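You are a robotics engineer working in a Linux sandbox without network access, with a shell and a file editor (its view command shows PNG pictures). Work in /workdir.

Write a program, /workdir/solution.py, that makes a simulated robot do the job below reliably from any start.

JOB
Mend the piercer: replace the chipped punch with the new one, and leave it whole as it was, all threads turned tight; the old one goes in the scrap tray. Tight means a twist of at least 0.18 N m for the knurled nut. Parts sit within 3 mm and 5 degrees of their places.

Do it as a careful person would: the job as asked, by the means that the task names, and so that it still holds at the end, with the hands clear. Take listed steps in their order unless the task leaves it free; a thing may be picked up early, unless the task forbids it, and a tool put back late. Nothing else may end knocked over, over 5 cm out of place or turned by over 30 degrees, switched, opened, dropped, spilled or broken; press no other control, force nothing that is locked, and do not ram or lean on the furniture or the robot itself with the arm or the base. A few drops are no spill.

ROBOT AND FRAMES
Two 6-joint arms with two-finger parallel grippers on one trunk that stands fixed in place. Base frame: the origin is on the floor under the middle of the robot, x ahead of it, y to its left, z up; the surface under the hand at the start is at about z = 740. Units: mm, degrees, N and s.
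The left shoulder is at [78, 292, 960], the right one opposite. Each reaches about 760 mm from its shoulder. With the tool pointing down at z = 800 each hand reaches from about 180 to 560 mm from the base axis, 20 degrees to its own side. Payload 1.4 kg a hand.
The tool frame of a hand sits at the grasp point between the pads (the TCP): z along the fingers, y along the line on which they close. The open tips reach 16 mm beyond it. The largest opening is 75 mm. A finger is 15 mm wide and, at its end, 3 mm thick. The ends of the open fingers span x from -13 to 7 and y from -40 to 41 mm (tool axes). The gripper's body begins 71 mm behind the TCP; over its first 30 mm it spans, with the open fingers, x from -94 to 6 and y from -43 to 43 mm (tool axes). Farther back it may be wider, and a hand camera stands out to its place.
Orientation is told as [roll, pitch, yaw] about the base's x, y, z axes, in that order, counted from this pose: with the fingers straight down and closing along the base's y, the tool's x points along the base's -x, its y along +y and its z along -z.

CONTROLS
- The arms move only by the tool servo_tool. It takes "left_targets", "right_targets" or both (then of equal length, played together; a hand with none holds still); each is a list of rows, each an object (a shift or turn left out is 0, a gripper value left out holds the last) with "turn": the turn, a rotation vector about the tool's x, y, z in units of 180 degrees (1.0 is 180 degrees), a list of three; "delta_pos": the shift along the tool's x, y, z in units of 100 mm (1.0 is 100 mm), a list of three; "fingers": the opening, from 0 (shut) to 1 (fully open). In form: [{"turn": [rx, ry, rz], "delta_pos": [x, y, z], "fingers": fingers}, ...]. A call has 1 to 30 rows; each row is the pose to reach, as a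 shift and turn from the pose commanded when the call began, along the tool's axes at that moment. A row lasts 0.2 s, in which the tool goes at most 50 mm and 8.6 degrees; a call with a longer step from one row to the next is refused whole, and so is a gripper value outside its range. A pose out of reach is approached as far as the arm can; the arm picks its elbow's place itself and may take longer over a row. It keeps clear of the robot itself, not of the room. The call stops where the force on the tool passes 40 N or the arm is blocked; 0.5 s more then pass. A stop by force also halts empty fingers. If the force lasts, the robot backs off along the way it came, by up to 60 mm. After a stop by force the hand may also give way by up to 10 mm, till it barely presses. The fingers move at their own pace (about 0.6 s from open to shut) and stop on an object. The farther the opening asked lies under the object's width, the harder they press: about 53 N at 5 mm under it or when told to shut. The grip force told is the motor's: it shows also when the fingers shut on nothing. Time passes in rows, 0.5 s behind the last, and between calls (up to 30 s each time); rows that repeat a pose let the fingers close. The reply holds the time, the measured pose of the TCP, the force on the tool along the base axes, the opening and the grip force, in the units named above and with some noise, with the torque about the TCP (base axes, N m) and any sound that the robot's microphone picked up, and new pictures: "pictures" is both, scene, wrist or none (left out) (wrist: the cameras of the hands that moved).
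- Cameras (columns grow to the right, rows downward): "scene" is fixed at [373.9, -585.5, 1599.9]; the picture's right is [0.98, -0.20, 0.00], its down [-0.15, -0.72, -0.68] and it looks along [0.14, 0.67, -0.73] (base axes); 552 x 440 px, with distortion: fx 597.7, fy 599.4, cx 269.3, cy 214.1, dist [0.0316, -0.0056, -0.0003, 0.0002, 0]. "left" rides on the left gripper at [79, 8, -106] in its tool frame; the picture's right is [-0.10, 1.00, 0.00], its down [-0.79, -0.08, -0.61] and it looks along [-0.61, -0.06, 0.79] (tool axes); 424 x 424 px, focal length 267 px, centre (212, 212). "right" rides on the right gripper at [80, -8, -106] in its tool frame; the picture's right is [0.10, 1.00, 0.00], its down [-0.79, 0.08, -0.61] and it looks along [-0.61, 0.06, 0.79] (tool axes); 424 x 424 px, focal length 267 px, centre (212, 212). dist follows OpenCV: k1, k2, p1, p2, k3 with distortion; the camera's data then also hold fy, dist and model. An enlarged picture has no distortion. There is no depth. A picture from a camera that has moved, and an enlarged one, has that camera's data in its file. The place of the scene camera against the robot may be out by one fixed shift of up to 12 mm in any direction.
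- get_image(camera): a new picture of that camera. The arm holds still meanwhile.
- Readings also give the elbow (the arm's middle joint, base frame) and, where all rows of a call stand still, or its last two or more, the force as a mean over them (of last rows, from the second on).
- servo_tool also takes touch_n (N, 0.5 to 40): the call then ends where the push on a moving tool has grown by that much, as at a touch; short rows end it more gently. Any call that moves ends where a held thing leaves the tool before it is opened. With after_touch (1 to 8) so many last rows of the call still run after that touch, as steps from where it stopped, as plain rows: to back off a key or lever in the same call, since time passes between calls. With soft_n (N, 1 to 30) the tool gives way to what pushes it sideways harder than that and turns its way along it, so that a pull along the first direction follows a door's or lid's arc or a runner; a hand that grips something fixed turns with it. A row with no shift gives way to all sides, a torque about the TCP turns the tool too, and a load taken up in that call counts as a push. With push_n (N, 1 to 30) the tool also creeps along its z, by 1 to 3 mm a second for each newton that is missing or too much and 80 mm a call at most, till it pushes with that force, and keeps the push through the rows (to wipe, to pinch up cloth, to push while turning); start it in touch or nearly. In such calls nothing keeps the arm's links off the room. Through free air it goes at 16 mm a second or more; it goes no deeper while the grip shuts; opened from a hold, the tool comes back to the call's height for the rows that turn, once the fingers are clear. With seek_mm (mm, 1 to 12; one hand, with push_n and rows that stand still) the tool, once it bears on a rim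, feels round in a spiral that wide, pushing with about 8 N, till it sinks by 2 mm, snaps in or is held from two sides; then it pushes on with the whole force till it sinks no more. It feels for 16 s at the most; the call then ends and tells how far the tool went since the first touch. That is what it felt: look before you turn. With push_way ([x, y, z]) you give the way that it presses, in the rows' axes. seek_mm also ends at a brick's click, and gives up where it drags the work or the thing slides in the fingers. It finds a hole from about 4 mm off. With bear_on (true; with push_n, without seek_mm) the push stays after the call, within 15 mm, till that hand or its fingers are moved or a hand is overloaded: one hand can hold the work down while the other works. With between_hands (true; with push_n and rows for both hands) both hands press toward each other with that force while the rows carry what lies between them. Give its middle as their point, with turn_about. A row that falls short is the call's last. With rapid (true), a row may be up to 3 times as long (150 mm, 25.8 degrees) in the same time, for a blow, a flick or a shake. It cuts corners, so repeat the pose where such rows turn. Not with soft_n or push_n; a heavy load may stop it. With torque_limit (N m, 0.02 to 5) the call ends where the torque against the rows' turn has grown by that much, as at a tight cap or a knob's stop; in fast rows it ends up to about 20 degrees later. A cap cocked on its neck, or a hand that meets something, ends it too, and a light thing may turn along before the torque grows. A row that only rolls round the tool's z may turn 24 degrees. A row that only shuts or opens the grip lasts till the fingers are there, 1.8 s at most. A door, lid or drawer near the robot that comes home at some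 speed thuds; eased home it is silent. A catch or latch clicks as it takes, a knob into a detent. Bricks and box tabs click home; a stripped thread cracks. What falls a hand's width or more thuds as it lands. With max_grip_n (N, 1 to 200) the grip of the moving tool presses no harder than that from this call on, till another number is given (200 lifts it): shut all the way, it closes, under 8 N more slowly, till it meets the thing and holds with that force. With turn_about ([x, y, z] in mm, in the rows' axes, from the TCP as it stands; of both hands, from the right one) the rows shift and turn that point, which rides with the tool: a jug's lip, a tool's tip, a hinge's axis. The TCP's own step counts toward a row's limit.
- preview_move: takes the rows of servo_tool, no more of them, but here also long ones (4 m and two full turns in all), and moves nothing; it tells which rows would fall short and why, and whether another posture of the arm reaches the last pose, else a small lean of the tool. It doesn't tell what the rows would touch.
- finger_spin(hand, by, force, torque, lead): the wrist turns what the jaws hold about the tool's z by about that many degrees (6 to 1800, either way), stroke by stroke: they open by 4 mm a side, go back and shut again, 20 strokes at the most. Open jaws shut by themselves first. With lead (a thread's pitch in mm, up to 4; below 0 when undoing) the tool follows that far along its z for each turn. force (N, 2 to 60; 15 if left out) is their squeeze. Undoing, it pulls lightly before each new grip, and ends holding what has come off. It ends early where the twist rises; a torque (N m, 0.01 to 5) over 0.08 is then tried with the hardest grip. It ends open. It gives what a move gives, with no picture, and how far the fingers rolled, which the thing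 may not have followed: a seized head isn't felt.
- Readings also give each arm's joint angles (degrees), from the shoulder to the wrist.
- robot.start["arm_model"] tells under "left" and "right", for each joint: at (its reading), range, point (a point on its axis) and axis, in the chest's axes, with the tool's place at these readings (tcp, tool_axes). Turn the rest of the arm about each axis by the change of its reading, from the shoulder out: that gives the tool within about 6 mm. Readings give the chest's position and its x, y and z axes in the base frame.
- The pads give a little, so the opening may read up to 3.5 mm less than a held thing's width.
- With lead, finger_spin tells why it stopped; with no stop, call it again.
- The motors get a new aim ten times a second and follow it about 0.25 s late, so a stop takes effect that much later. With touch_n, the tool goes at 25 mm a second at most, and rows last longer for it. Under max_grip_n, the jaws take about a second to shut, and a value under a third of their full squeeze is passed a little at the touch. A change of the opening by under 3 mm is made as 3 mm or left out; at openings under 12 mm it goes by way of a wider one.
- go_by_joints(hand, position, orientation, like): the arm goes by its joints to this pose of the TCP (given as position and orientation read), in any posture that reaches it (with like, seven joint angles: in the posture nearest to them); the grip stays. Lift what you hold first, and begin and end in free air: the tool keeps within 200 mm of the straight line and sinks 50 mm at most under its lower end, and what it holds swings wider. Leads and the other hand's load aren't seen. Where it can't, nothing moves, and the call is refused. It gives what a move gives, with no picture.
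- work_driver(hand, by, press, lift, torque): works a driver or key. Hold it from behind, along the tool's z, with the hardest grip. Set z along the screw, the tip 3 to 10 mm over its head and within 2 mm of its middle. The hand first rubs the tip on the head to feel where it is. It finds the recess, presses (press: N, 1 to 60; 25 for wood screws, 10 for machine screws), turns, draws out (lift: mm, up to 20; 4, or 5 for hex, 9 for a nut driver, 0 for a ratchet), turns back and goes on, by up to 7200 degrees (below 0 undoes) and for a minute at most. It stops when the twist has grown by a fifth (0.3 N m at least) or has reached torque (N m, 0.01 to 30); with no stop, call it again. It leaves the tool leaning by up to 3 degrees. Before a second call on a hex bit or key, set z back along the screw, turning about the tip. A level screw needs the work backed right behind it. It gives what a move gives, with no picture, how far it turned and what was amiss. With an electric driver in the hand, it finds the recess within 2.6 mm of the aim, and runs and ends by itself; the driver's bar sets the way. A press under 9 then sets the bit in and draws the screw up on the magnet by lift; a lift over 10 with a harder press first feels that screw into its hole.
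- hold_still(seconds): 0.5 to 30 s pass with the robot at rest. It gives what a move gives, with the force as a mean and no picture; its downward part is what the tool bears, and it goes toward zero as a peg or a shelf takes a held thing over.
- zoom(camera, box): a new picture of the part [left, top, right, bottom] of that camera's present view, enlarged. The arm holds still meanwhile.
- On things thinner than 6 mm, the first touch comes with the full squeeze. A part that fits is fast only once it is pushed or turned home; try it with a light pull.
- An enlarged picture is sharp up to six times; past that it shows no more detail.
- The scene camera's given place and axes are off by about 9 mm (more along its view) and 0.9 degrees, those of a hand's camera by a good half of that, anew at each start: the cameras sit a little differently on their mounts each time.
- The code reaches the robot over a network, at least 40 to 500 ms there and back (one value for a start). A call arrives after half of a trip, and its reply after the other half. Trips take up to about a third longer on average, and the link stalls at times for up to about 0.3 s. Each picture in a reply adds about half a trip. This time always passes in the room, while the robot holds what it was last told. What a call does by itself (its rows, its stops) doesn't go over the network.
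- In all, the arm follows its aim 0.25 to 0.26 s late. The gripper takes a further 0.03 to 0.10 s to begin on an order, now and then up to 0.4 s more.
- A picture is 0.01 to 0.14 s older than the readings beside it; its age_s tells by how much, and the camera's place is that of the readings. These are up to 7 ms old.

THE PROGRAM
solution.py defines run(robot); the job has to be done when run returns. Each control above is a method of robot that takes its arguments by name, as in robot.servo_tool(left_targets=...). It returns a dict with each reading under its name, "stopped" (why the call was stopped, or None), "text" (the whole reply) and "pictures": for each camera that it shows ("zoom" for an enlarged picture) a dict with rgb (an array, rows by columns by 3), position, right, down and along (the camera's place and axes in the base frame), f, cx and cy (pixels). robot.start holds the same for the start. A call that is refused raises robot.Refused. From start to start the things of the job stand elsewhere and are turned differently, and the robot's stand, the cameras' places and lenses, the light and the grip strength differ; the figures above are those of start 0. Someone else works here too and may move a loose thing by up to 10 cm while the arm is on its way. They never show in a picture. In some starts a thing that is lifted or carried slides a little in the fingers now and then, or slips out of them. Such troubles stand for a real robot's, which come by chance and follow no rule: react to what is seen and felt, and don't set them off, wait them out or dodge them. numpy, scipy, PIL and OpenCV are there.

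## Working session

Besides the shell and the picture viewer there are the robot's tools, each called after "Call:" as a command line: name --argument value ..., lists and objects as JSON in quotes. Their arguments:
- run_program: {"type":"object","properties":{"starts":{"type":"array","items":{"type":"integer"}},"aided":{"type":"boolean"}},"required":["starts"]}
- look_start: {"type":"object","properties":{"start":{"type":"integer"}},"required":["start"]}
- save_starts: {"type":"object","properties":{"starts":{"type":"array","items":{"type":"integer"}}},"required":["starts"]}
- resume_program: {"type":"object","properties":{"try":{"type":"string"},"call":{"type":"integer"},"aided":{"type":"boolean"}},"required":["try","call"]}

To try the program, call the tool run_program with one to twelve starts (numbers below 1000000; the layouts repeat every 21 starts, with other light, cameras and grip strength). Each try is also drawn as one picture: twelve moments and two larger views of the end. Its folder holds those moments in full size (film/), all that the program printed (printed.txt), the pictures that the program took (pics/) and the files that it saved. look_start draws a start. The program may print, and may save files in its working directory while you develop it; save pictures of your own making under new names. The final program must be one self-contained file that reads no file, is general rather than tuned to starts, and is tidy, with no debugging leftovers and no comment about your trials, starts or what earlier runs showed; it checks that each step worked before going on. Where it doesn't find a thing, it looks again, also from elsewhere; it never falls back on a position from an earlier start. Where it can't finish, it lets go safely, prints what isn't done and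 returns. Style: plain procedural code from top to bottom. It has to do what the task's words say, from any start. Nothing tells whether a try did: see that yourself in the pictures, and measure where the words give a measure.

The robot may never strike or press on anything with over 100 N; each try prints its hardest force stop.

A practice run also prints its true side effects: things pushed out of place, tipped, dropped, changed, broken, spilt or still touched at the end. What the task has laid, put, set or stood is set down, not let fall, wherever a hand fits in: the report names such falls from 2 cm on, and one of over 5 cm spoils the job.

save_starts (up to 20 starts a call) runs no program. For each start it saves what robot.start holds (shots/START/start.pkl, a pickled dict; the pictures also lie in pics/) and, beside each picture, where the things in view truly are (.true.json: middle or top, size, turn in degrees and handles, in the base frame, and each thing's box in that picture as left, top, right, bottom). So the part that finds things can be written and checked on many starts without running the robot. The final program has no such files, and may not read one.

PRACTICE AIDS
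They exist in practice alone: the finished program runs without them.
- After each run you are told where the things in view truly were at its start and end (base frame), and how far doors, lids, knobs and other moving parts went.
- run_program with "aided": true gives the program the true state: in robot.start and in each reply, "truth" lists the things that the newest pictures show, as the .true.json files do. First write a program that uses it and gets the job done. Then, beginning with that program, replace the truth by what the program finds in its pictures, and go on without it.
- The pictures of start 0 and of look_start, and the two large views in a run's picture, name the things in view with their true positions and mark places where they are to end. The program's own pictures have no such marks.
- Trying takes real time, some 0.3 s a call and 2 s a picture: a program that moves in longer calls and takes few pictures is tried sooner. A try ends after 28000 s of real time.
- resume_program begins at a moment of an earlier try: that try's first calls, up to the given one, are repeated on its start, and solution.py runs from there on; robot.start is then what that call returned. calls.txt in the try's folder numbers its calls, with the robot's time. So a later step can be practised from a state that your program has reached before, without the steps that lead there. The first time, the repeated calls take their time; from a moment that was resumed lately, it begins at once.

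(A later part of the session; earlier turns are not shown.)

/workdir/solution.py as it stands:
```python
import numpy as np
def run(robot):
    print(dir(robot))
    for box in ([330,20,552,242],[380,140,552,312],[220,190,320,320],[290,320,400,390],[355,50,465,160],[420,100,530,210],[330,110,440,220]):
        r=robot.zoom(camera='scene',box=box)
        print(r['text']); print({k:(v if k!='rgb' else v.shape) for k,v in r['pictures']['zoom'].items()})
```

```bash
cd /workdir; ls -R runs/004_start0 | head -50; python3 -c "
import cv2,glob,numpy as np
f=sorted(glob.glob('runs/004_start0/pics/*zoom*.png'))
im=[cv2.imread(x) for x in f]
cv2.imwrite('mine/a.png',np.vstack([np.hstack(im[1:4]),np.hstack(im[4:7])]))
"
```

```text
runs/004_start0:
calls.txt
film
film.png
pics
printed.txt
solution.py

runs/004_start0/film:
00_0s.png
01_0s.png
02_0s.png
03_0s.png
04_0s.png
05_0s.png
06_5s.png
07_5s.png
08_5s.png
09_5s.png
10_5s.png
11_5s.png

runs/004_start0/pics:
000_left.json
000_left.png
000_right.json
000_right.png
000_scene.json
000_scene.png
001_zoom.json
001_zoom.png
002_zoom.json
002_zoom.png
003_zoom.json
003_zoom.png
004_zoom.json
004_zoom.png
005_zoom.json
005_zoom.png
006_zoom.json
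006_zoom.png
007_zoom.json
007_zoom.png
```

View /workdir/mine/a.png

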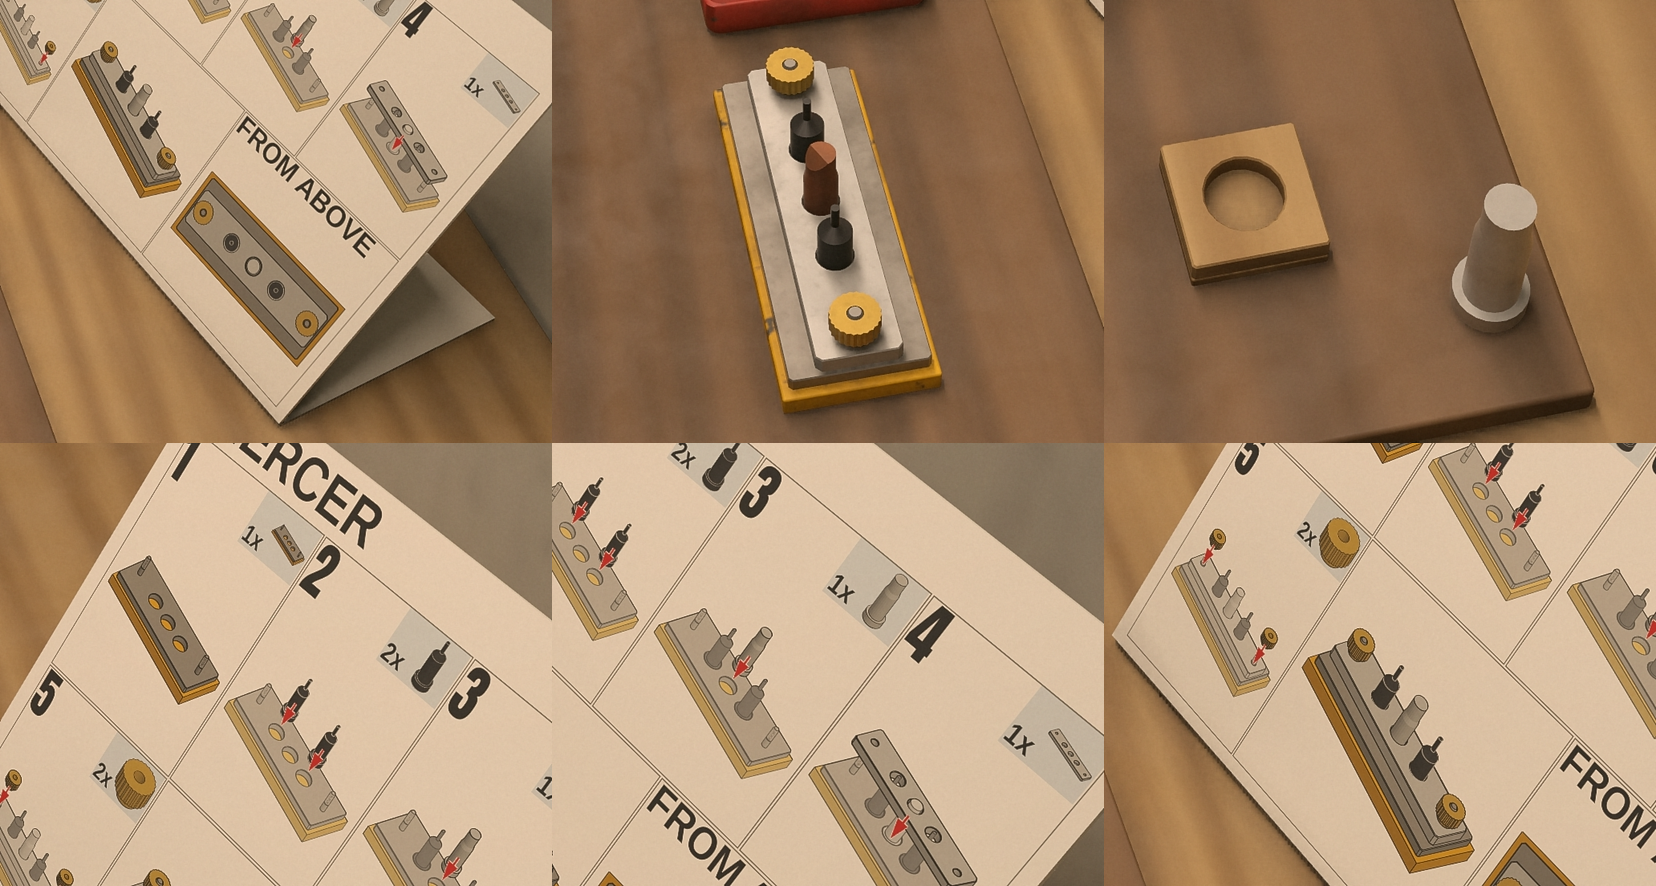

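```bash
cd /workdir; mkdir -p dev; cat > dev/lib0.py <<'EOF'
import numpy as np, cv2, pickle
from scipy.spatial.transform import Rotation as Rot
R0=np.diag([-1.,1,-1])
def rv(v): return Rot.from_rotvec(np.asarray(v,float)).as_matrix()
def tool_R(yaw,tilt):
    return Rot.from_euler('z',yaw,degrees=True).as_matrix()@Rot.from_euler('y',-tilt,degrees=True).as_matrix()@R0
def pose(r,h):
    return np.array(r[h+'_position'],float),Rot.from_euler('xyz',r[h+'_orientation'],degrees=True).as_matrix()@R0
class S: pass
LOG=[]
def keep(tag,r):
    LOG.append((tag,r)); 
    if r.get('left_position') is not None: S.r=r
    return r
def dump():
    pickle.dump(LOG,open('log.pkl','wb'))
def rel(robot,h,dp,dR=np.eye(3),fingers=None,step=30,astep=6,hold=0,tag='',**kw):
    p,R=pose(S.r,h)
    d=R.T@np.asarray(dp,float); w=R.T@Rot.from_matrix(dR).as_rotvec()
    n=int(max(1,np.ceil(np.linalg.norm(d)/step),np.ceil(np.degrees(np.linalg.norm(w))/astep)))
    rows=[]
    for k in list(range(1,n+1))+[n]*hold:
        row=dict(delta_pos=list(d*k/n/100),turn=list(w*k/n/np.pi))
        if fingers is not None: row['fingers']=fingers
        rows.append(row)
    return keep(tag,robot.servo_tool(**{h+'_targets':rows},**kw))
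def goto(robot,h,p1,R1,n=1,**kw):
    for i in range(n):
        p,R=pose(S.r,h)
        r=rel(robot,h,np.asarray(p1)-p,R1@R.T,**kw)
    return r
def show(h,tag=''):
    r=S.r
    print(tag,'t',r['t'],r[h+'_position'],r[h+'_orientation'],'F',r[h+'_force'],'T',r[h+'_wrist_torque'],'w',r[h+'_gripper_width'],r[h+'_finger_force'],'q',r[h+'_joint angles'],r['stopped'])
EOF
cat > dev/e1.py <<'EOF'
def run(robot):
    keep('start',robot.start)
    h='left'
    r=goto(robot,h,[450,150,900],tool_R(-20,10),pictures='both'); print(r['text']); print([k for k in r]); show(h)
    for i in range(2):
        goto(robot,h,[450,150,900],tool_R(-20,10)); show(h)
    for p,y,t in [([501,154,850],-20,10),([501,154,850],-20,25),([501,70,860],-30,25),([501,70,860],-90,25),([501,154,850],-90,0),([501,154,850],30,10),([480,154,830],0,0)]:
        goto(robot,h,p,tool_R(y,t)); show(h,'a')
        goto(robot,h,p,tool_R(y,t),pictures='wrist'); show(h,'b')
        keep('z',robot.zoom(camera=h,box=[106,106,318,318]))
    for ax in range(3):
        for d in [1,1,1,1,1,1,-1,-1,-1,-1,-1,-1,-1,-1,1,1]:
            v=np.zeros(3); v[ax]=d
            rel(robot,h,v); show(h,f'{ax} {d}')
    for f in (0.5,0.3,0.0):
        rel(robot,h,[0,0,0],fingers=f,hold=3,pictures='wrist'); show(h)
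        keep('z',robot.zoom(camera=h,box=[106,106,318,318]))
    keep('sc',robot.get_image(camera='scene'))
    keep('z',robot.zoom(camera='scene',box=[170,60,370,260]))
    dump()
EOF
cat dev/lib0.py dev/e1.py > solution.py
```

```text
(no output)
```

Call:
run_program --starts '[0]' --aided true

```text
start 0: the program ran to its end; ended at 102 s after 80 calls; force stops 0; side effects: none; picture: runs/005_start0/film.png
truly, at the start (base frame, mm): thin punch middle [501.0, 106.0, 792.0], turned -90.0 degrees; thin punch middle [501.0, 34.0, 792.0], turned -90.0 degrees; new punch middle [608.0, -174.0, 780.0], turned -130.0 degrees; retainer plate middle [501.0, 70.0, 777.0], turned -90.0 degrees; knurled nut middle [501.0, 154.0, 790.0], turned -90.0 degrees; knurled nut middle [501.0, -14.0, 790.0], turned -90.0 degrees; chipped punch middle [501.0, 70.0, 792.0], turned -90.0 degrees; scrap tray top [531.0, 275.0, 756.0], turned 90.0 degrees; repair board middle [481.0, 70.0, 746.0], turned -90.0 degrees; punch holder middle [501.0, 70.0, 775.0], turned -90.0 degrees; scrap tray middle [531.0, 275.0, 764.0], turned -90.0 degrees; punch stand middle [541.0, -130.0, 758.0], turned -90.0 degrees
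truly, at the end (base frame, mm): thin punch middle [501.0, 106.0, 792.0], turned -90.0 degrees; thin punch middle [501.0, 34.0, 792.0], turned -90.0 degrees; new punch middle [608.0, -174.0, 780.0], turned -130.0 degrees; retainer plate middle [501.0, 70.0, 777.0], turned -90.0 degrees; knurled nut middle [501.0, 154.0, 790.0], turned -90.0 degrees; knurled nut middle [501.0, -14.0, 790.0], turned -90.0 degrees; chipped punch middle [501.0, 70.0, 792.0], turned -90.0 degrees; scrap tray top [531.0, 275.0, 756.0], turned 90.0 degrees; punch holder middle [501.0, 70.0, 775.0], turned -90.0 degrees; repair board middle [481.0, 70.0, 746.0], turned -90.0 degrees; scrap tray middle [531.0, 275.0, 764.0], turned -90.0 degrees; punch stand middle [541.0, -130.0, 758.0], turned -90.0 degrees; repair leaflet middle [813.0, 148.0, 873.0], turned -74.0 degrees; folded work shirt middle [490.0, 596.0, 769.0], turned -89.0 degrees
] T [0.06, 0.0, 0.01] w 75.0 0.0 q [17.4, 56.3, 0.0, 56.8, 67.7, 89.7, 16.6] None
2 1 t 78.5 [478.5, 154.5, 826.2] [0.0, 0.9, -0.9] F [-0.2, -0.3, -0.5] T [0.0, -0.03, -0.03] w 75.0 0.1 q [17.4, 56.3, 0.0, 56.7, 67.8, 89.7, 16.6] None
2 1 t 79.6 [477.8, 154.4, 827.1] [0.0, 1.1, -0.9] F [-2.1, 1.2, -0.1] T [0.01, -0.06, -0.02] w 75.0 0.1 q [17.4, 56.3, 0.0, 56.5, 68.1, 89.7, 16.6] None
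2 1 t 80.8 [477.6, 154.5, 827.3] [0.0, 1.1, -0.9] F [-2.0, 0.0, 0.2] T [0.06, -0.01, -0.01] w 75.0 0.1 q [17.4, 56.3, 0.0, 56.5, 68.2, 89.7, 16.6] None
2 -1 t 81.9 [478.1, 154.3, 827.3] [0.0, 1.0, -0.9] F [0.6, -0.6, -0.1] T [0.0, -0.03, -0.02] w 75.0 0.1 q [17.4, 56.3, 0.0, 56.6, 68.1, 89.7, 16.6] None
2 -1 t 83.2 [478.3, 154.7, 827.2] [0.0, 0.9, -0.8] F [0.4, -0.2, 0.8] T [0.01, -0.05, 0.01] w 75.0 0.1 q [17.4, 56.3, 0.0, 56.6, 68.0, 89.7, 16.6] None
2 -1 t 84.3 [478.1, 154.4, 827.0] [0.0, 1.0, -0.8] F [1.5, -1.1, 0.2] T [0.03, 0.01, 0.01] w 75.0 0.1 q [17.4, 56.3, 0.0, 56.6, 68.0, 89.7, 16.6] None
2 -1 t 85.5 [478.0, 154.4, 827.0] [0.0, 1.0, -0.8] F [1.0, -1.6, -0.8] T [0.04, 0.02, -0.03] w 75.0 0.0 q [17.4, 56.3, 0.0, 56.7, 68.0, 89.7, 16.6] None
2 -1 t 86.6 [476.4, 154.9, 825.3] [0.1, 1.3, -0.9] F [2.2, -0.4, -0.1] T [0.04, 0.01, 0.03] w 75.0 0.1 q [17.5, 56.3, 0.0, 57.1, 67.9, 89.7, 16.6] None
2 -1 t 87.7 [476.6, 155.4, 825.5] [0.1, 1.3, -0.8] F [2.7, -0.1, 0.3] T [0.05, 0.01, 0.01] w 75.0 0.0 q [17.4, 56.2, 0.0, 57.1, 67.9, 89.7, 16.6] None
2 -1 t 88.8 [476.4, 155.1, 825.2] [0.1, 1.4, -0.8] F [0.6, 0.0, 0.5] T [0.02, 0.04, -0.04] w 75.0 0.0 q [17.4, 56.3, 0.0, 57.1, 67.9, 89.7, 16.6] None
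2 -1 t 90.0 [476.8, 154.9, 825.0] [0.0, 1.3, -0.8] F [-0.2, 0.2, -0.5] T [0.01, 0.03, 0.0] w 75.0 0.0 q [17.4, 56.3, 0.0, 57.1, 67.8, 89.7, 16.6] None
2 1 t 91.2 [476.7, 154.8, 825.1] [0.0, 1.3, -0.9] F [2.8, -0.6, -0.1] T [0.04, 0.04, 0.04] w 75.0 0.1 q [17.4, 56.3, 0.0, 57.2, 67.8, 89.7, 16.6] None
2 1 t 92.4 [476.6, 154.8, 825.2] [0.1, 1.3, -0.9] F [0.4, -0.1, 0.0] T [0.04, 0.0, -0.02] w 75.0 0.0 q [17.5, 56.3, 0.0, 57.2, 67.8, 89.7, 16.6] None
 t 94.4 [476.3, 154.9, 824.8] [0.1, 1.3, -0.9] F [1.8, -0.2, 0.2] T [0.0, 0.01, 0.04] w 38.0 0.0 q [17.5, 56.2, 0.0, 57.3, 67.8, 89.7, 16.6] None
 t 97.2 [476.2, 155.1, 824.8] [0.1, 1.4, -0.9] F [-0.1, -0.6, -0.3] T [0.04, 0.01, -0.01] w 23.0 0.0 q [17.4, 56.2, 0.0, 57.3, 67.8, 89.7, 16.6] None
 t 99.9 [476.2, 155.0, 824.8] [0.0, 1.4, -0.9] F [-0.1, -0.9, 0.2] T [-0.01, 0.0, -0.02] w 0.0 40.6 q [17.4, 56.2, 0.0, 57.3, 67.8, 89.7, 16.6] None
```

```bash
cd /workdir; cut -c1-210 runs/005_start0/printed.txt | head -76; ls runs/005_start0 runs/005_start0/pics | head -70 | tr '\n' ' '
```

```text
t: 2.4
left_position: [444.2, 152.6, 904.7]
left_orientation: [-0.1, -9.5, -19.9]
left_force: [-2.9, 0.9, -0.5]
left_wrist_torque: [0.0, 0.01, 0.05]
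left_gripper_width: 75.0
left_finger_force: 0.0
left_joint angles: [20.9, 33.4, 0.0, 77.5, 59.6, 90.1, 1.0]
left_elbow: [215.0, 241.0, 1180.0]
right_position: [284.6, -429.6, 971.4]
right_orientation: [-0.9, 0.6, -0.3]
right_force: [-0.3, 0.5, -1.0]
right_wrist_torque: [0.01, 0.0, 0.01]
right_gripper_width: 75.0
right_finger_force: 0.0
right_joint angles: [-25.2, 5.8, 0.0, 100.5, 73.8, 91.1, -24.9]
right_elbow: [102.1, -319.9, 1223.1]
left joints allow a turn about the tool's z of: [120.0, -120.0]
chest position: [0.0, -0.1, 960.3]
chest axes: [[1.0, 0.0, 0.0], [0.0, 1.0, 0.0], [0.0, 0.0, 1.0]]
['stopped', 'text', 't', 'left_position', 'left_orientation', 'left_force', 'left_wrist_torque', 'left_gripper_width', 'left_finger_force', 'left_joint angles', 'left_elbow', 'right_position', 'right_orientatio
 t 2.4 [444.2, 152.6, 904.7] [-0.1, -9.5, -19.9] F [-2.9, 0.9, -0.5] T [0.0, 0.01, 0.05] w 75.0 0.0 q [20.9, 33.4, 0.0, 77.5, 59.6, 90.1, 1.0] None
 t 3.9 [450.8, 150.5, 899.5] [-0.1, -10.0, -20.0] F [-3.1, 1.1, 0.0] T [-0.03, -0.03, 0.0] w 75.0 0.1 q [20.9, 34.7, 0.0, 76.6, 58.7, 90.1, 0.9] None
 t 5.0 [451.7, 148.5, 900.1] [-0.1, -10.2, -20.1] F [-1.8, 0.8, 0.6] T [0.01, 0.03, 0.01] w 75.0 0.0 q [21.1, 34.8, 0.0, 76.3, 58.7, 90.1, 0.9] None
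a t 6.6 [498.8, 153.1, 849.7] [0.2, -9.9, -19.9] F [-3.2, 1.7, -0.4] T [0.06, 0.02, 0.08] w 75.0 0.1 q [18.6, 47.9, 0.0, 65.7, 56.5, 90.0, -1.2] None
b t 7.8 [502.3, 152.1, 850.4] [0.3, -10.4, -19.8] F [-3.3, 0.4, -0.6] T [0.01, -0.01, 0.03] w 75.0 0.1 q [18.6, 48.3, 0.0, 64.7, 56.5, 90.0, -1.2] None
a t 10.2 [503.2, 154.5, 840.1] [0.1, -23.7, -20.1] F [1.8, -2.0, 0.7] T [0.01, 0.01, 0.07] w 75.0 0.1 q [18.1, 36.3, 0.0, 89.6, 30.4, 89.3, -1.9] None
b t 11.3 [500.6, 155.2, 847.6] [0.0, -24.8, -20.1] F [2.9, -0.6, 0.4] T [0.02, 0.06, 0.02] w 75.0 0.1 q [18.0, 34.2, 0.0, 91.4, 29.6, 89.1, -1.8] None
a t 13.7 [505.9, 72.3, 869.9] [0.0, -27.4, -29.7] F [-3.4, 1.9, -0.5] T [-0.01, -0.01, 0.02] w 75.0 0.1 q [26.8, 38.7, 0.0, 79.4, 34.5, 88.7, -2.5] None
b t 14.8 [502.2, 68.3, 861.7] [0.0, -25.0, -30.2] F [0.5, 0.4, -0.3] T [-0.02, 0.03, -0.04] w 75.0 0.0 q [27.5, 40.9, 0.0, 76.9, 37.2, 88.8, -2.5] None
a t 18.6 [496.1, 68.6, 861.5] [0.3, -24.4, -90.2] F [-2.4, -0.1, -0.8] T [-0.01, -0.03, 0.03] w 75.0 0.0 q [25.0, 48.0, 0.0, 63.2, 57.8, 68.1, -63.0] None
b t 19.8 [501.1, 69.3, 860.1] [-0.2, -25.1, -89.7] F [-2.6, 1.6, -0.9] T [-0.01, -0.02, 0.02] w 75.0 0.1 q [24.4, 49.3, 0.0, 61.3, 58.5, 67.3, -63.2] None
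a t 22.6 [502.5, 152.7, 849.9] [-0.1, -0.9, -90.2] F [0.8, -0.1, 0.0] T [-0.01, 0.05, 0.01] w 75.0 0.0 q [23.1, 52.8, 0.0, 57.4, 69.5, 89.2, -67.1] None
b t 23.8 [502.8, 154.4, 850.3] [0.0, -0.1, -90.3] F [-1.6, 0.4, -0.2] T [-0.02, -0.03, 0.01] w 75.0 0.1 q [23.2, 52.9, 0.0, 57.5, 69.6, 89.9, -67.1] None
a t 29.8 [494.1, 155.0, 838.6] [1.7, -8.6, 28.9] F [2.5, -0.6, -0.3] T [-0.01, 0.08, -0.04] w 75.0 0.1 q [17.2, 49.5, 0.0, 65.4, 60.5, 97.4, 45.9] None
b t 31.0 [500.1, 154.7, 849.4] [0.4, -10.1, 30.0] F [2.4, -0.6, -0.5] T [-0.01, 0.02, -0.03] w 75.0 0.0 q [17.1, 48.0, 0.0, 65.4, 59.9, 97.7, 46.7] None
a t 33.9 [486.9, 155.3, 841.1] [0.1, -2.3, 1.5] F [-3.9, 1.3, -0.6] T [-0.04, -0.03, 0.05] w 75.0 0.1 q [17.2, 53.9, 0.0, 57.3, 66.7, 90.8, 18.7] None
b t 35.0 [481.3, 154.7, 830.9] [-0.3, -0.2, 0.0] F [-1.8, 0.2, -0.2] T [0.04, 0.0, 0.04] w 75.0 0.1 q [17.2, 55.3, 0.0, 57.3, 67.1, 89.8, 17.3] None
0 1 t 37.1 [481.1, 155.0, 830.7] [-0.3, -0.1, 0.0] F [-2.9, 0.8, 0.5] T [0.03, 0.0, 0.02] w 75.0 0.0 q [17.2, 55.4, 0.0, 57.2, 67.2, 89.8, 17.2] None
0 1 t 38.3 [481.3, 154.9, 830.7] [-0.3, -0.2, 0.0] F [-2.8, 1.1, -0.7] T [0.0, -0.01, 0.0] w 75.0 0.1 q [17.2, 55.4, 0.0, 57.2, 67.2, 89.8, 17.2] None
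0 1 t 39.4 [482.9, 154.6, 830.3] [-0.3, -0.2, -0.1] F [-3.6, 0.6, -0.4] T [0.0, 0.01, 0.01] w 75.0 0.0 q [17.2, 55.8, 0.0, 56.6, 67.4, 89.8, 17.2] None
0 1 t 40.7 [484.5, 154.7, 830.0] [-0.3, -0.2, -0.1] F [-4.2, 0.9, -0.4] T [0.01, -0.02, 0.02] w 75.0 0.1 q [17.2, 56.3, 0.0, 55.6, 67.8, 89.8, 17.1] None
0 1 t 41.9 [485.0, 154.7, 829.8] [-0.3, -0.2, -0.1] F [-4.2, 1.5, -0.5] T [0.05, -0.11, -0.02] w 75.0 0.1 q [17.2, 56.5, 0.0, 55.4, 67.8, 89.8, 17.0] None
0 1 t 43.1 [485.2, 154.6, 830.1] [-0.3, -0.3, -0.1] F [-2.2, 1.3, -0.3] T [0.0, -0.01, 0.0] w 75.0 0.1 q [17.2, 56.5, 0.0, 55.4, 67.8, 89.8, 17.0] None
0 -1 t 44.2 [485.0, 154.2, 830.2] [-0.3, -0.3, -0.2] F [-2.6, 0.0, -0.3] T [-0.01, -0.03, 0.04] w 75.0 0.0 q [17.2, 56.4, 0.0, 55.4, 67.8, 89.8, 17.0] None
0 -1 t 45.4 [485.2, 153.6, 830.1] [-0.4, -0.4, -0.2] F [0.3, 1.1, 0.4] T [0.03, -0.01, 0.03] w 75.0 0.0 q [17.2, 56.4, 0.0, 55.4, 67.7, 89.8, 17.0] None
0 -1 t 46.5 [484.5, 154.1, 829.7] [-0.3, -0.2, -0.2] F [-0.1, -0.3, 0.7] T [0.02, 0.0, 0.03] w 75.0 0.1 q [17.3, 56.4, 0.0, 55.6, 67.7, 89.8, 17.1] None
0 -1 t 47.7 [482.3, 154.4, 827.6] [-0.2, 0.2, -0.2] F [2.7, 0.1, 0.9] T [0.01, 0.0, -0.01] w 75.0 0.0 q [17.3, 56.4, 0.0, 56.2, 67.6, 89.7, 17.1] None
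0 -1 t 49.1 [480.0, 155.0, 825.9] [-0.1, 0.7, -0.2] F [0.8, -0.7, -1.1] T [0.03, 0.04, 0.0] w 75.0 0.0 q [17.3, 56.4, 0.0, 56.6, 67.7, 89.7, 17.0] None
0 -1 t 50.2 [477.0, 156.1, 823.7] [0.1, 1.3, -0.2] F [2.4, -0.3, 0.1] T [0.01, -0.03, 0.01] w 75.0 0.0 q [17.3, 56.3, 0.0, 57.3, 67.6, 89.7, 17.0] None
0 -1 t 51.5 [476.3, 155.8, 823.5] [0.2, 1.4, -0.3] F [-0.4, 0.0, 0.1] T [-0.02, 0.03, 0.04] w 75.0 0.2 q [17.3, 56.4, 0.0, 57.4, 67.7, 89.8, 17.0] None
0 -1 t 52.8 [474.9, 156.4, 822.1] [0.2, 1.7, -0.3] F [2.5, -1.5, -1.0] T [0.01, 0.02, 0.01] w 75.0 0.1 q [17.3, 56.3, 0.0, 57.8, 67.5, 89.7, 17.0] None
0 1 t 53.9 [474.7, 156.5, 822.1] [0.3, 1.7, -0.3] F [2.4, -1.0, -0.7] T [0.01, 0.02, 0.0] w 75.0 0.2 q [17.3, 56.3, 0.0, 57.8, 67.6, 89.7, 17.0] None
0 1 t 55.1 [475.2, 156.1, 822.7] [0.2, 1.6, -0.3] F [-0.7, 0.2, -0.1] T [0.03, -0.03, 0.02] w 75.0 0.1 q [17.3, 56.4, 0.0, 57.6, 67.6, 89.7, 17.0] None
1 1 t 56.3 [475.3, 156.4, 822.7] [0.2, 1.6, -0.3] F [-2.7, 0.3, -0.4] T [0.01, -0.05, 0.02] w 75.0 0.1 q [17.3, 56.4, 0.0, 57.6, 67.7, 89.7, 17.0] None
1 1 t 57.4 [476.0, 156.3, 822.9] [0.2, 1.5, -0.3] F [-1.5, 0.5, -0.6] T [0.04, -0.01, 0.03] w 75.0 0.1 q [17.3, 56.4, 0.0, 57.5, 67.6, 89.7, 17.0] None
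1 1 t 58.6 [476.2, 157.0, 823.0] [0.2, 1.5, -0.3] F [-0.7, 0.9, -0.5] T [0.0, 0.01, 0.03] w 75.0 0.1 q [17.2, 56.4, 0.0, 57.5, 67.6, 89.7, 16.9] None
1 1 t 59.7 [476.9, 158.0, 823.1] [0.1, 1.4, -0.3] F [0.9, -1.4, -0.3] T [0.03, 0.03, 0.01] w 75.0 0.1 q [17.1, 56.3, 0.0, 57.5, 67.6, 89.7, 16.8] None
1 1 t 60.9 [476.9, 158.4, 823.1] [0.2, 1.4, -0.4] F [1.3, -0.5, -0.4] T [0.01, 0.01, 0.04] w 75.0 0.1 q [17.1, 56.3, 0.0, 57.5, 67.6, 89.7, 16.7] None
1 1 t 62.2 [476.4, 158.9, 822.9] [0.2, 1.5, -0.5] F [1.6, -1.1, 0.0] T [0.01, 0.06, 0.04] w 75.0 0.1 q [17.0, 56.3, 0.0, 57.6, 67.6, 89.7, 16.5] None
1 -1 t 63.3 [476.2, 158.6, 822.9] [0.2, 1.5, -0.5] F [0.3, 0.1, -0.7] T [0.02, -0.04, 0.0] w 75.0 0.0 q [17.0, 56.3, 0.0, 57.6, 67.6, 89.7, 16.5] None
1 -1 t 64.4 [476.2, 158.6, 823.0] [0.2, 1.5, -0.5] F [1.3, 0.3, -0.6] T [0.0, 0.01, 0.01] w 75.0 0.1 q [17.0, 56.3, 0.0, 57.6, 67.6, 89.7, 16.5] None
1 -1 t 65.7 [476.1, 158.1, 822.9] [0.2, 1.5, -0.6] F [0.5, 0.1, -0.2] T [0.04, 0.0, 0.04] w 75.0 0.0 q [17.1, 56.3, 0.0, 57.6, 67.6, 89.7, 16.5] None
1 -1 t 66.9 [475.9, 157.2, 822.9] [0.2, 1.5, -0.6] F [1.2, 0.4, -0.6] T [0.01, 0.01, -0.03] w 75.0 0.1 q [17.2, 56.3, 0.0, 57.6, 67.6, 89.7, 16.6] None
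1 -1 t 68.0 [475.7, 156.9, 822.8] [0.2, 1.5, -0.7] F [-1.1, 0.6, -0.4] T [0.02, -0.03, 0.02] w 75.0 0.1 q [17.3, 56.3, 0.0, 57.6, 67.6, 89.7, 16.6] None
1 -1 t 69.3 [475.7, 156.7, 823.0] [0.2, 1.5, -0.7] F [-1.5, 1.1, -0.9] T [-0.02, 0.0, 0.01] w 75.0 0.1 q [17.3, 56.3, 0.0, 57.6, 67.6, 89.7, 16.6] None
1 -1 t 70.5 [476.1, 156.2, 823.3] [0.1, 1.4, -0.7] F [-1.4, 0.1, 0.0] T [0.0, -0.01, -0.04] w 75.0 0.0 q [17.3, 56.3, 0.0, 57.5, 67.6, 89.7, 16.6] None
1 -1 t 71.7 [477.4, 154.5, 824.8] [0.0, 1.2, -0.9] F [-3.7, 2.0, -0.8] T [-0.02, -0.04, 0.0] w 75.0 0.2 q [17.5, 56.4, 0.0, 57.0, 67.8, 89.7, 16.6] None
1 1 t 72.8 [478.5, 154.6, 825.4] [0.0, 0.9, -0.9] F [-0.5, -0.4, 0.1] T [0.02, -0.02, 0.0] w 75.0 0.0 q [17.4, 56.3, 0.0, 56.9, 67.6, 89.7, 16.6] None
1 1 t 73.9 [478.3, 154.5, 825.4] [0.0, 0.9, -0.9] F [-0.7, 0.4, -1.3] T [-0.03, -0.01, 0.0] w 75.0 0.0 q [17.5, 56.3, 0.0, 56.9, 67.6, 89.7, 16.6] None
2 1 t 75.1 [478.3, 154.4, 825.4] [0.0, 0.9, -0.9] F [0.1, 1.2, -0.3] T [0.0, -0.04, 0.0] w 75.0 0.0 q [17.5, 56.3, 0.0, 56.9, 67.6, 89.7, 16.6] None
2 1 t 76.2 [478.7, 154.5, 825.9] [0.0, 0.9, -0.9] F [-2.0, 0.8, -0.3] T [0.0, -0.01, 0.01] w 75.0 0.0 q [17.4, 56.3, 0.0, 56.8, 67.7, 89.7, 16.6] None
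2 1 t 77.3 [478.8, 154.4, 826.0] [-0.1, 0.9, -0.9] F [-1.5, 0.9, -0.4] T [0.06, 0.0, 0.01] w 75.0 0.0 q [17.4, 56.3, 0.0, 56.8, 67.7, 89.7, 16.6] None
2 1 t 78.5 [478.5, 154.5, 826.2] [0.0, 0.9, -0.9] F [-0.2, -0.3, -0.5] T [0.0, -0.03, -0.03] w 75.0 0.1 q [17.4, 56.3, 0.0, 56.7, 67.8, 89.7, 16.6] None
2 1 t 79.6 [477.8, 154.4, 827.1] [0.0, 1.1, -0.9] F [-2.1, 1.2, -0.1] T [0.01, -0.06, -0.02] w 75.0 0.1 q [17.4, 56.3, 0.0, 56.5, 68.1, 89.7, 16.6] None
2 1 t 80.8 [477.6, 154.5, 827.3] [0.0, 1.1, -0.9] F [-2.0, 0.0, 0.2] T [0.06, -0.01, -0.01] w 75.0 0.1 q [17.4, 56.3, 0.0, 56.5, 68.2, 89.7, 16.6] None
runs/005_start0: calls.txt film film.png log.pkl pics printed.txt solution.py  runs/005_start0/pics: 000_left.json 000_left.png 000_right.json 000_right.png 000_scene.json 000_scene.png 001_left.json 001_left.png 001_scene.json 001_scene.png 005_left.json 005_left.png 007_zoom.json 007_zoom.png 009_left.json 009_left.png 010_zoom.json 010_zoom.png 013_left.json 013_left.png 014_zoom.json 014_zoom.png 016_left.json 016_left.png 018_zoom.json 018_zoom.png 020_left.json 020_left.png 021_zoom.json 021_zoom.png 024_left.json 024_left.png 025_zoom.json 025_zoom.png 027_left.json 027_left.png 029_zoom.json 029_zoom.png 087_left.json 087_left.png 089_zoom.json 089_zoom.png 090_left.json 090_left.png 091_zoom.json 091_zoom.png 092_left.json 092_left.png 094_zoom.json 094_zoom.png 095_scene.json 095_scene.png 096_zoom.json 096_zoom.png 
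```

```bash
cd /workdir; cat > dev/tile.py <<'EOF'
import cv2,sys,numpy as np,os
def tile(ims,cols,size=None,labels=None):
    if size is None: size=(max(i.shape[1] for i in ims),max(i.shape[0] for i in ims))
    out=[]
    for k,i in enumerate(ims):
        s=min(size[0]/i.shape[1],size[1]/i.shape[0])
        j=cv2.resize(i,None,fx=s,fy=s,interpolation=cv2.INTER_AREA if s<1 else cv2.INTER_CUBIC) if abs(s-1)>1e-6 else i
        c=np.zeros((size[1],size[0],3),np.uint8); j=j[:size[1],:size[0]]; c[:j.shape[0],:j.shape[1]]=j
        if labels: cv2.putText(c,str(labels[k]),(4,16),0,0.5,(0,255,255),1,cv2.LINE_AA)
        out.append(c)
    while len(out)%cols: out.append(np.zeros_like(out[0]))
    return np.vstack([np.hstack(out[r:r+cols]) for r in range(0,len(out),cols)])
if __name__=='__main__':
    cols=int(sys.argv[1]); sz=int(sys.argv[2]); f=sys.argv[3:]
    cv2.imwrite('/workdir/mine/a.png',tile([cv2.imread(x) for x in f],cols,(sz,sz) if sz else None,[os.path.basename(x)[:-4] for x in f]))
EOF
cd runs/005_start0/pics; python3 /workdir/dev/tile.py 4 424 001_left.png 005_left.png 013_left.png 016_left.png 027_left.png 029_zoom.png 091_zoom.png 096_zoom.png
```

```text
(no output)
```

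View /workdir/mine/a.png

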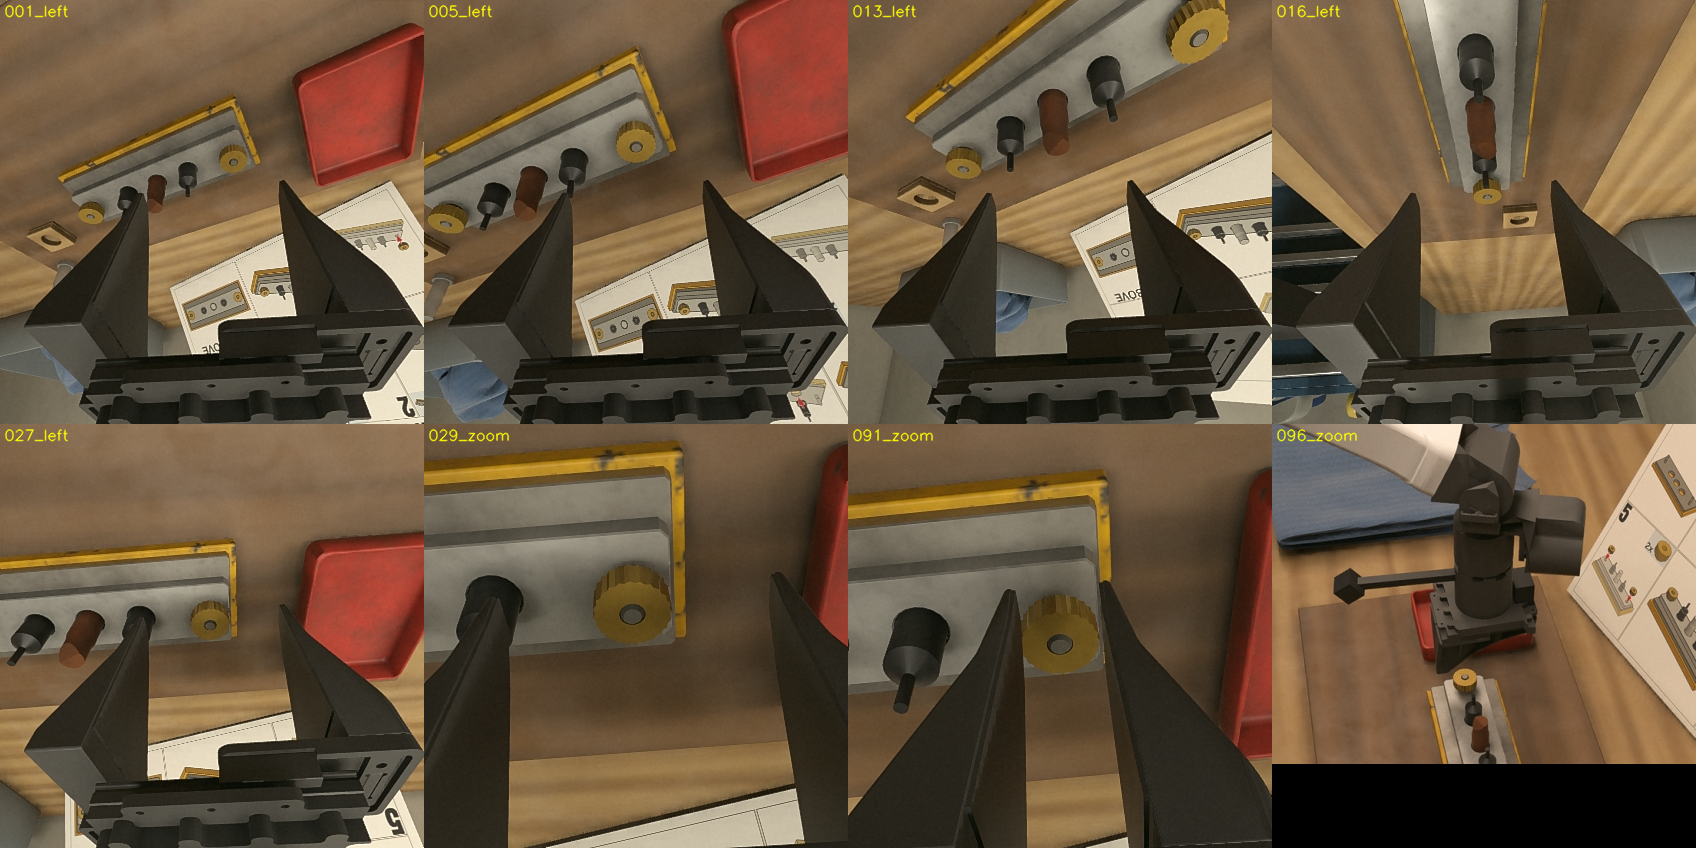

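```bash
cd /workdir; cat > dev/kin.py <<'EOF'
import numpy as np,pickle
from scipy.spatial.transform import Rotation as Rot
np.set_printoptions(precision=2,suppress=True,linewidth=200)
for i in [0,1,2,5,19]:
  d=pickle.load(open(f'shots/{i}/start.pkl','rb'))
  for h in ['left','right']:
    m=d['arm_model'][h]
    idx=[0,1,3,4,5,6]
    at=np.array(m['at'])[idx];P=np.array(m['point'])[idx];A=np.array(m['axis'])[idx]
    A/=np.linalg.norm(A,axis=1)[:,None]
    # go to canonical q=[0,0,90,90,90,0]
    q=np.array([0,0,90,90,90,0.]); R=np.eye(3);t=np.zeros(3); out=[]
    for j in range(6):
        out.append((R@P[j]+t,R@A[j]))
        Rj=Rot.from_rotvec(A[j]*np.radians(q[j]-at[j])).as_matrix()
        t=R@(P[j]-Rj@P[j])+t; R=R@Rj
    if i<2: print(i,h,[(o[0],o[1]) for o in out])
    print(R@m['tcp']+t,(R@np.array(m['tool_axes']).T).ravel(),d['chest position'])
EOF
python3 dev/kin.py | sed 's/array//g'
cat > dev/e2.py <<'EOF'
def run(robot):
    keep('start',robot.start)
    rng=np.random.default_rng(1)
    th={t['name']:t for t in robot.start['truth']['things']} if isinstance(robot.start['truth'],dict) else {t['name']:t for t in robot.start['truth']}
    c=np.array(th['punch holder']['centre'])
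    for h,s in (('left',1),('right',-1)):
        home=pose(S.r,h)
        other='right' if h=='left' else 'left'
        p,R=pose(S.r,other)
        if abs(p[1])<300: goto(robot,other,[300,-s*350,980],tool_R(0,0))
        for k in range(26):
            tgt=c+[rng.uniform(-40,10),s*rng.uniform(-20,100),0]
            tgt[2]=rng.uniform(855,900)
            head=np.degrees(np.arctan2(tgt[1]-s*300,tgt[0]-60))
            yaw=head+rng.uniform(-70,70)*(k>3); tilt=rng.uniform(12,30)
            if k==0: goto(robot,h,[400,s*150,950],tool_R(head,10))
            goto(robot,h,tgt,tool_R(yaw,tilt),tag='pose '+h,pictures='wrist',hold=2); show(h)
            if k<5: keep('zoom '+h,robot.zoom(camera=h,box=[92,20,332,260]))
        goto(robot,h,[300,s*350,980],tool_R(0,0))
    dump()
EOF
cat dev/lib0.py dev/e2.py > solution.py
```

```text
0 left [(([ 60. , 300. , -40.9]), ([ 0.,  0., -1.])), (([ 80.02, 300.04,   0.  ]), ([0., 1., 0.])), (([ 80.03, 300.02, 264.  ]), ([ 0.,  1., -0.])), (([325.07, 299.95, 323.95]), ([ 0.,  1., -0.])), (([364.52, 299.97, 249.95]), ([ 1., -0., -0.])), (([325.05, 300.01, 214.64]), ([0., 0., 1.]))]
[281.01 299.97  83.72] [-1.  0. -0. -0.  1. -0.  0. -0. -1.] [0.0, -0.1, 960.3]
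0 right [(([  60. , -300. ,  -40.9]), ([0., 0., 1.])), (([  80.  , -299.97,    0.  ]), ([-0.,  1.,  0.])), (([  79.97, -300.02,  263.97]), ([-0.,  1.,  0.])), (([ 325.01, -299.99,  324.02]), ([-0.,  1.,  0.])), (([ 364.45, -299.96,  250.03]), ([-1., -0., -0.])), (([ 324.99, -300.03,  214.72]), ([ 0., -0., -1.]))]
[ 281.07 -300.01   83.73] [-1. -0.  0. -0.  1. -0. -0. -0. -1.] [0.0, -0.1, 960.3]
1 left [(([ 60. , 300. , -40.9]), ([ 0.,  0., -1.])), (([ 80.03, 299.98,  -0.  ]), ([0., 1., 0.])), (([ 80.03, 299.94, 263.96]), ([ 0.,  1., -0.])), (([325.03, 299.97, 324.  ]), ([ 0.,  1., -0.])), (([364.53, 299.95, 249.95]), ([ 1., -0., -0.])), (([325.  , 300.01, 214.69]), ([0., 0., 1.]))]
[281.01 299.97  83.72] [-1.  0. -0.  0.  1. -0.  0. -0. -1.] [0.1, -0.0, 960.0]
1 right [(([  60. , -300. ,  -40.9]), ([0., 0., 1.])), (([  80.05, -299.97,    0.  ]), ([0., 1., 0.])), (([  80.02, -299.97,  263.96]), ([0., 1., 0.])), (([ 325.  , -300.02,  324.05]), ([0., 1., 0.])), (([ 364.47, -300.07,  249.99]), ([-1.,  0., -0.])), (([ 324.95, -300.01,  214.74]), ([ 0.,  0., -1.]))]
[ 280.95 -299.99   83.72] [-1.  0.  0.  0.  1.  0.  0.  0. -1.] [0.1, -0.0, 960.0]
[280.96 299.98  83.63] [-1. -0. -0. -0.  1.  0.  0. -0. -1.] [-0.0, -0.0, 960.0]
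[ 281.01 -300.01   83.71] [-1. -0.  0. -0.  1. -0. -0. -0. -1.] [-0.0, -0.0, 960.0]
[281.03 300.01  83.67] [-1. -0.  0. -0.  1. -0. -0. -0. -1.] [0.0, -0.1, 960.0]
[ 280.99 -300.     83.68] [-1.  0. -0.  0.  1. -0.  0. -0. -1.] [0.0, -0.1, 960.0]
[280.99 299.98  83.7 ] [-1.  0.  0.  0.  1. -0. -0.  0. -1.] [0.1, 0.2, 959.9]
[ 280.99 -300.04   83.68] [-1.  0.  0.  0.  1. -0. -0. -0. -1.] [0.1, 0.2, 959.9]
```

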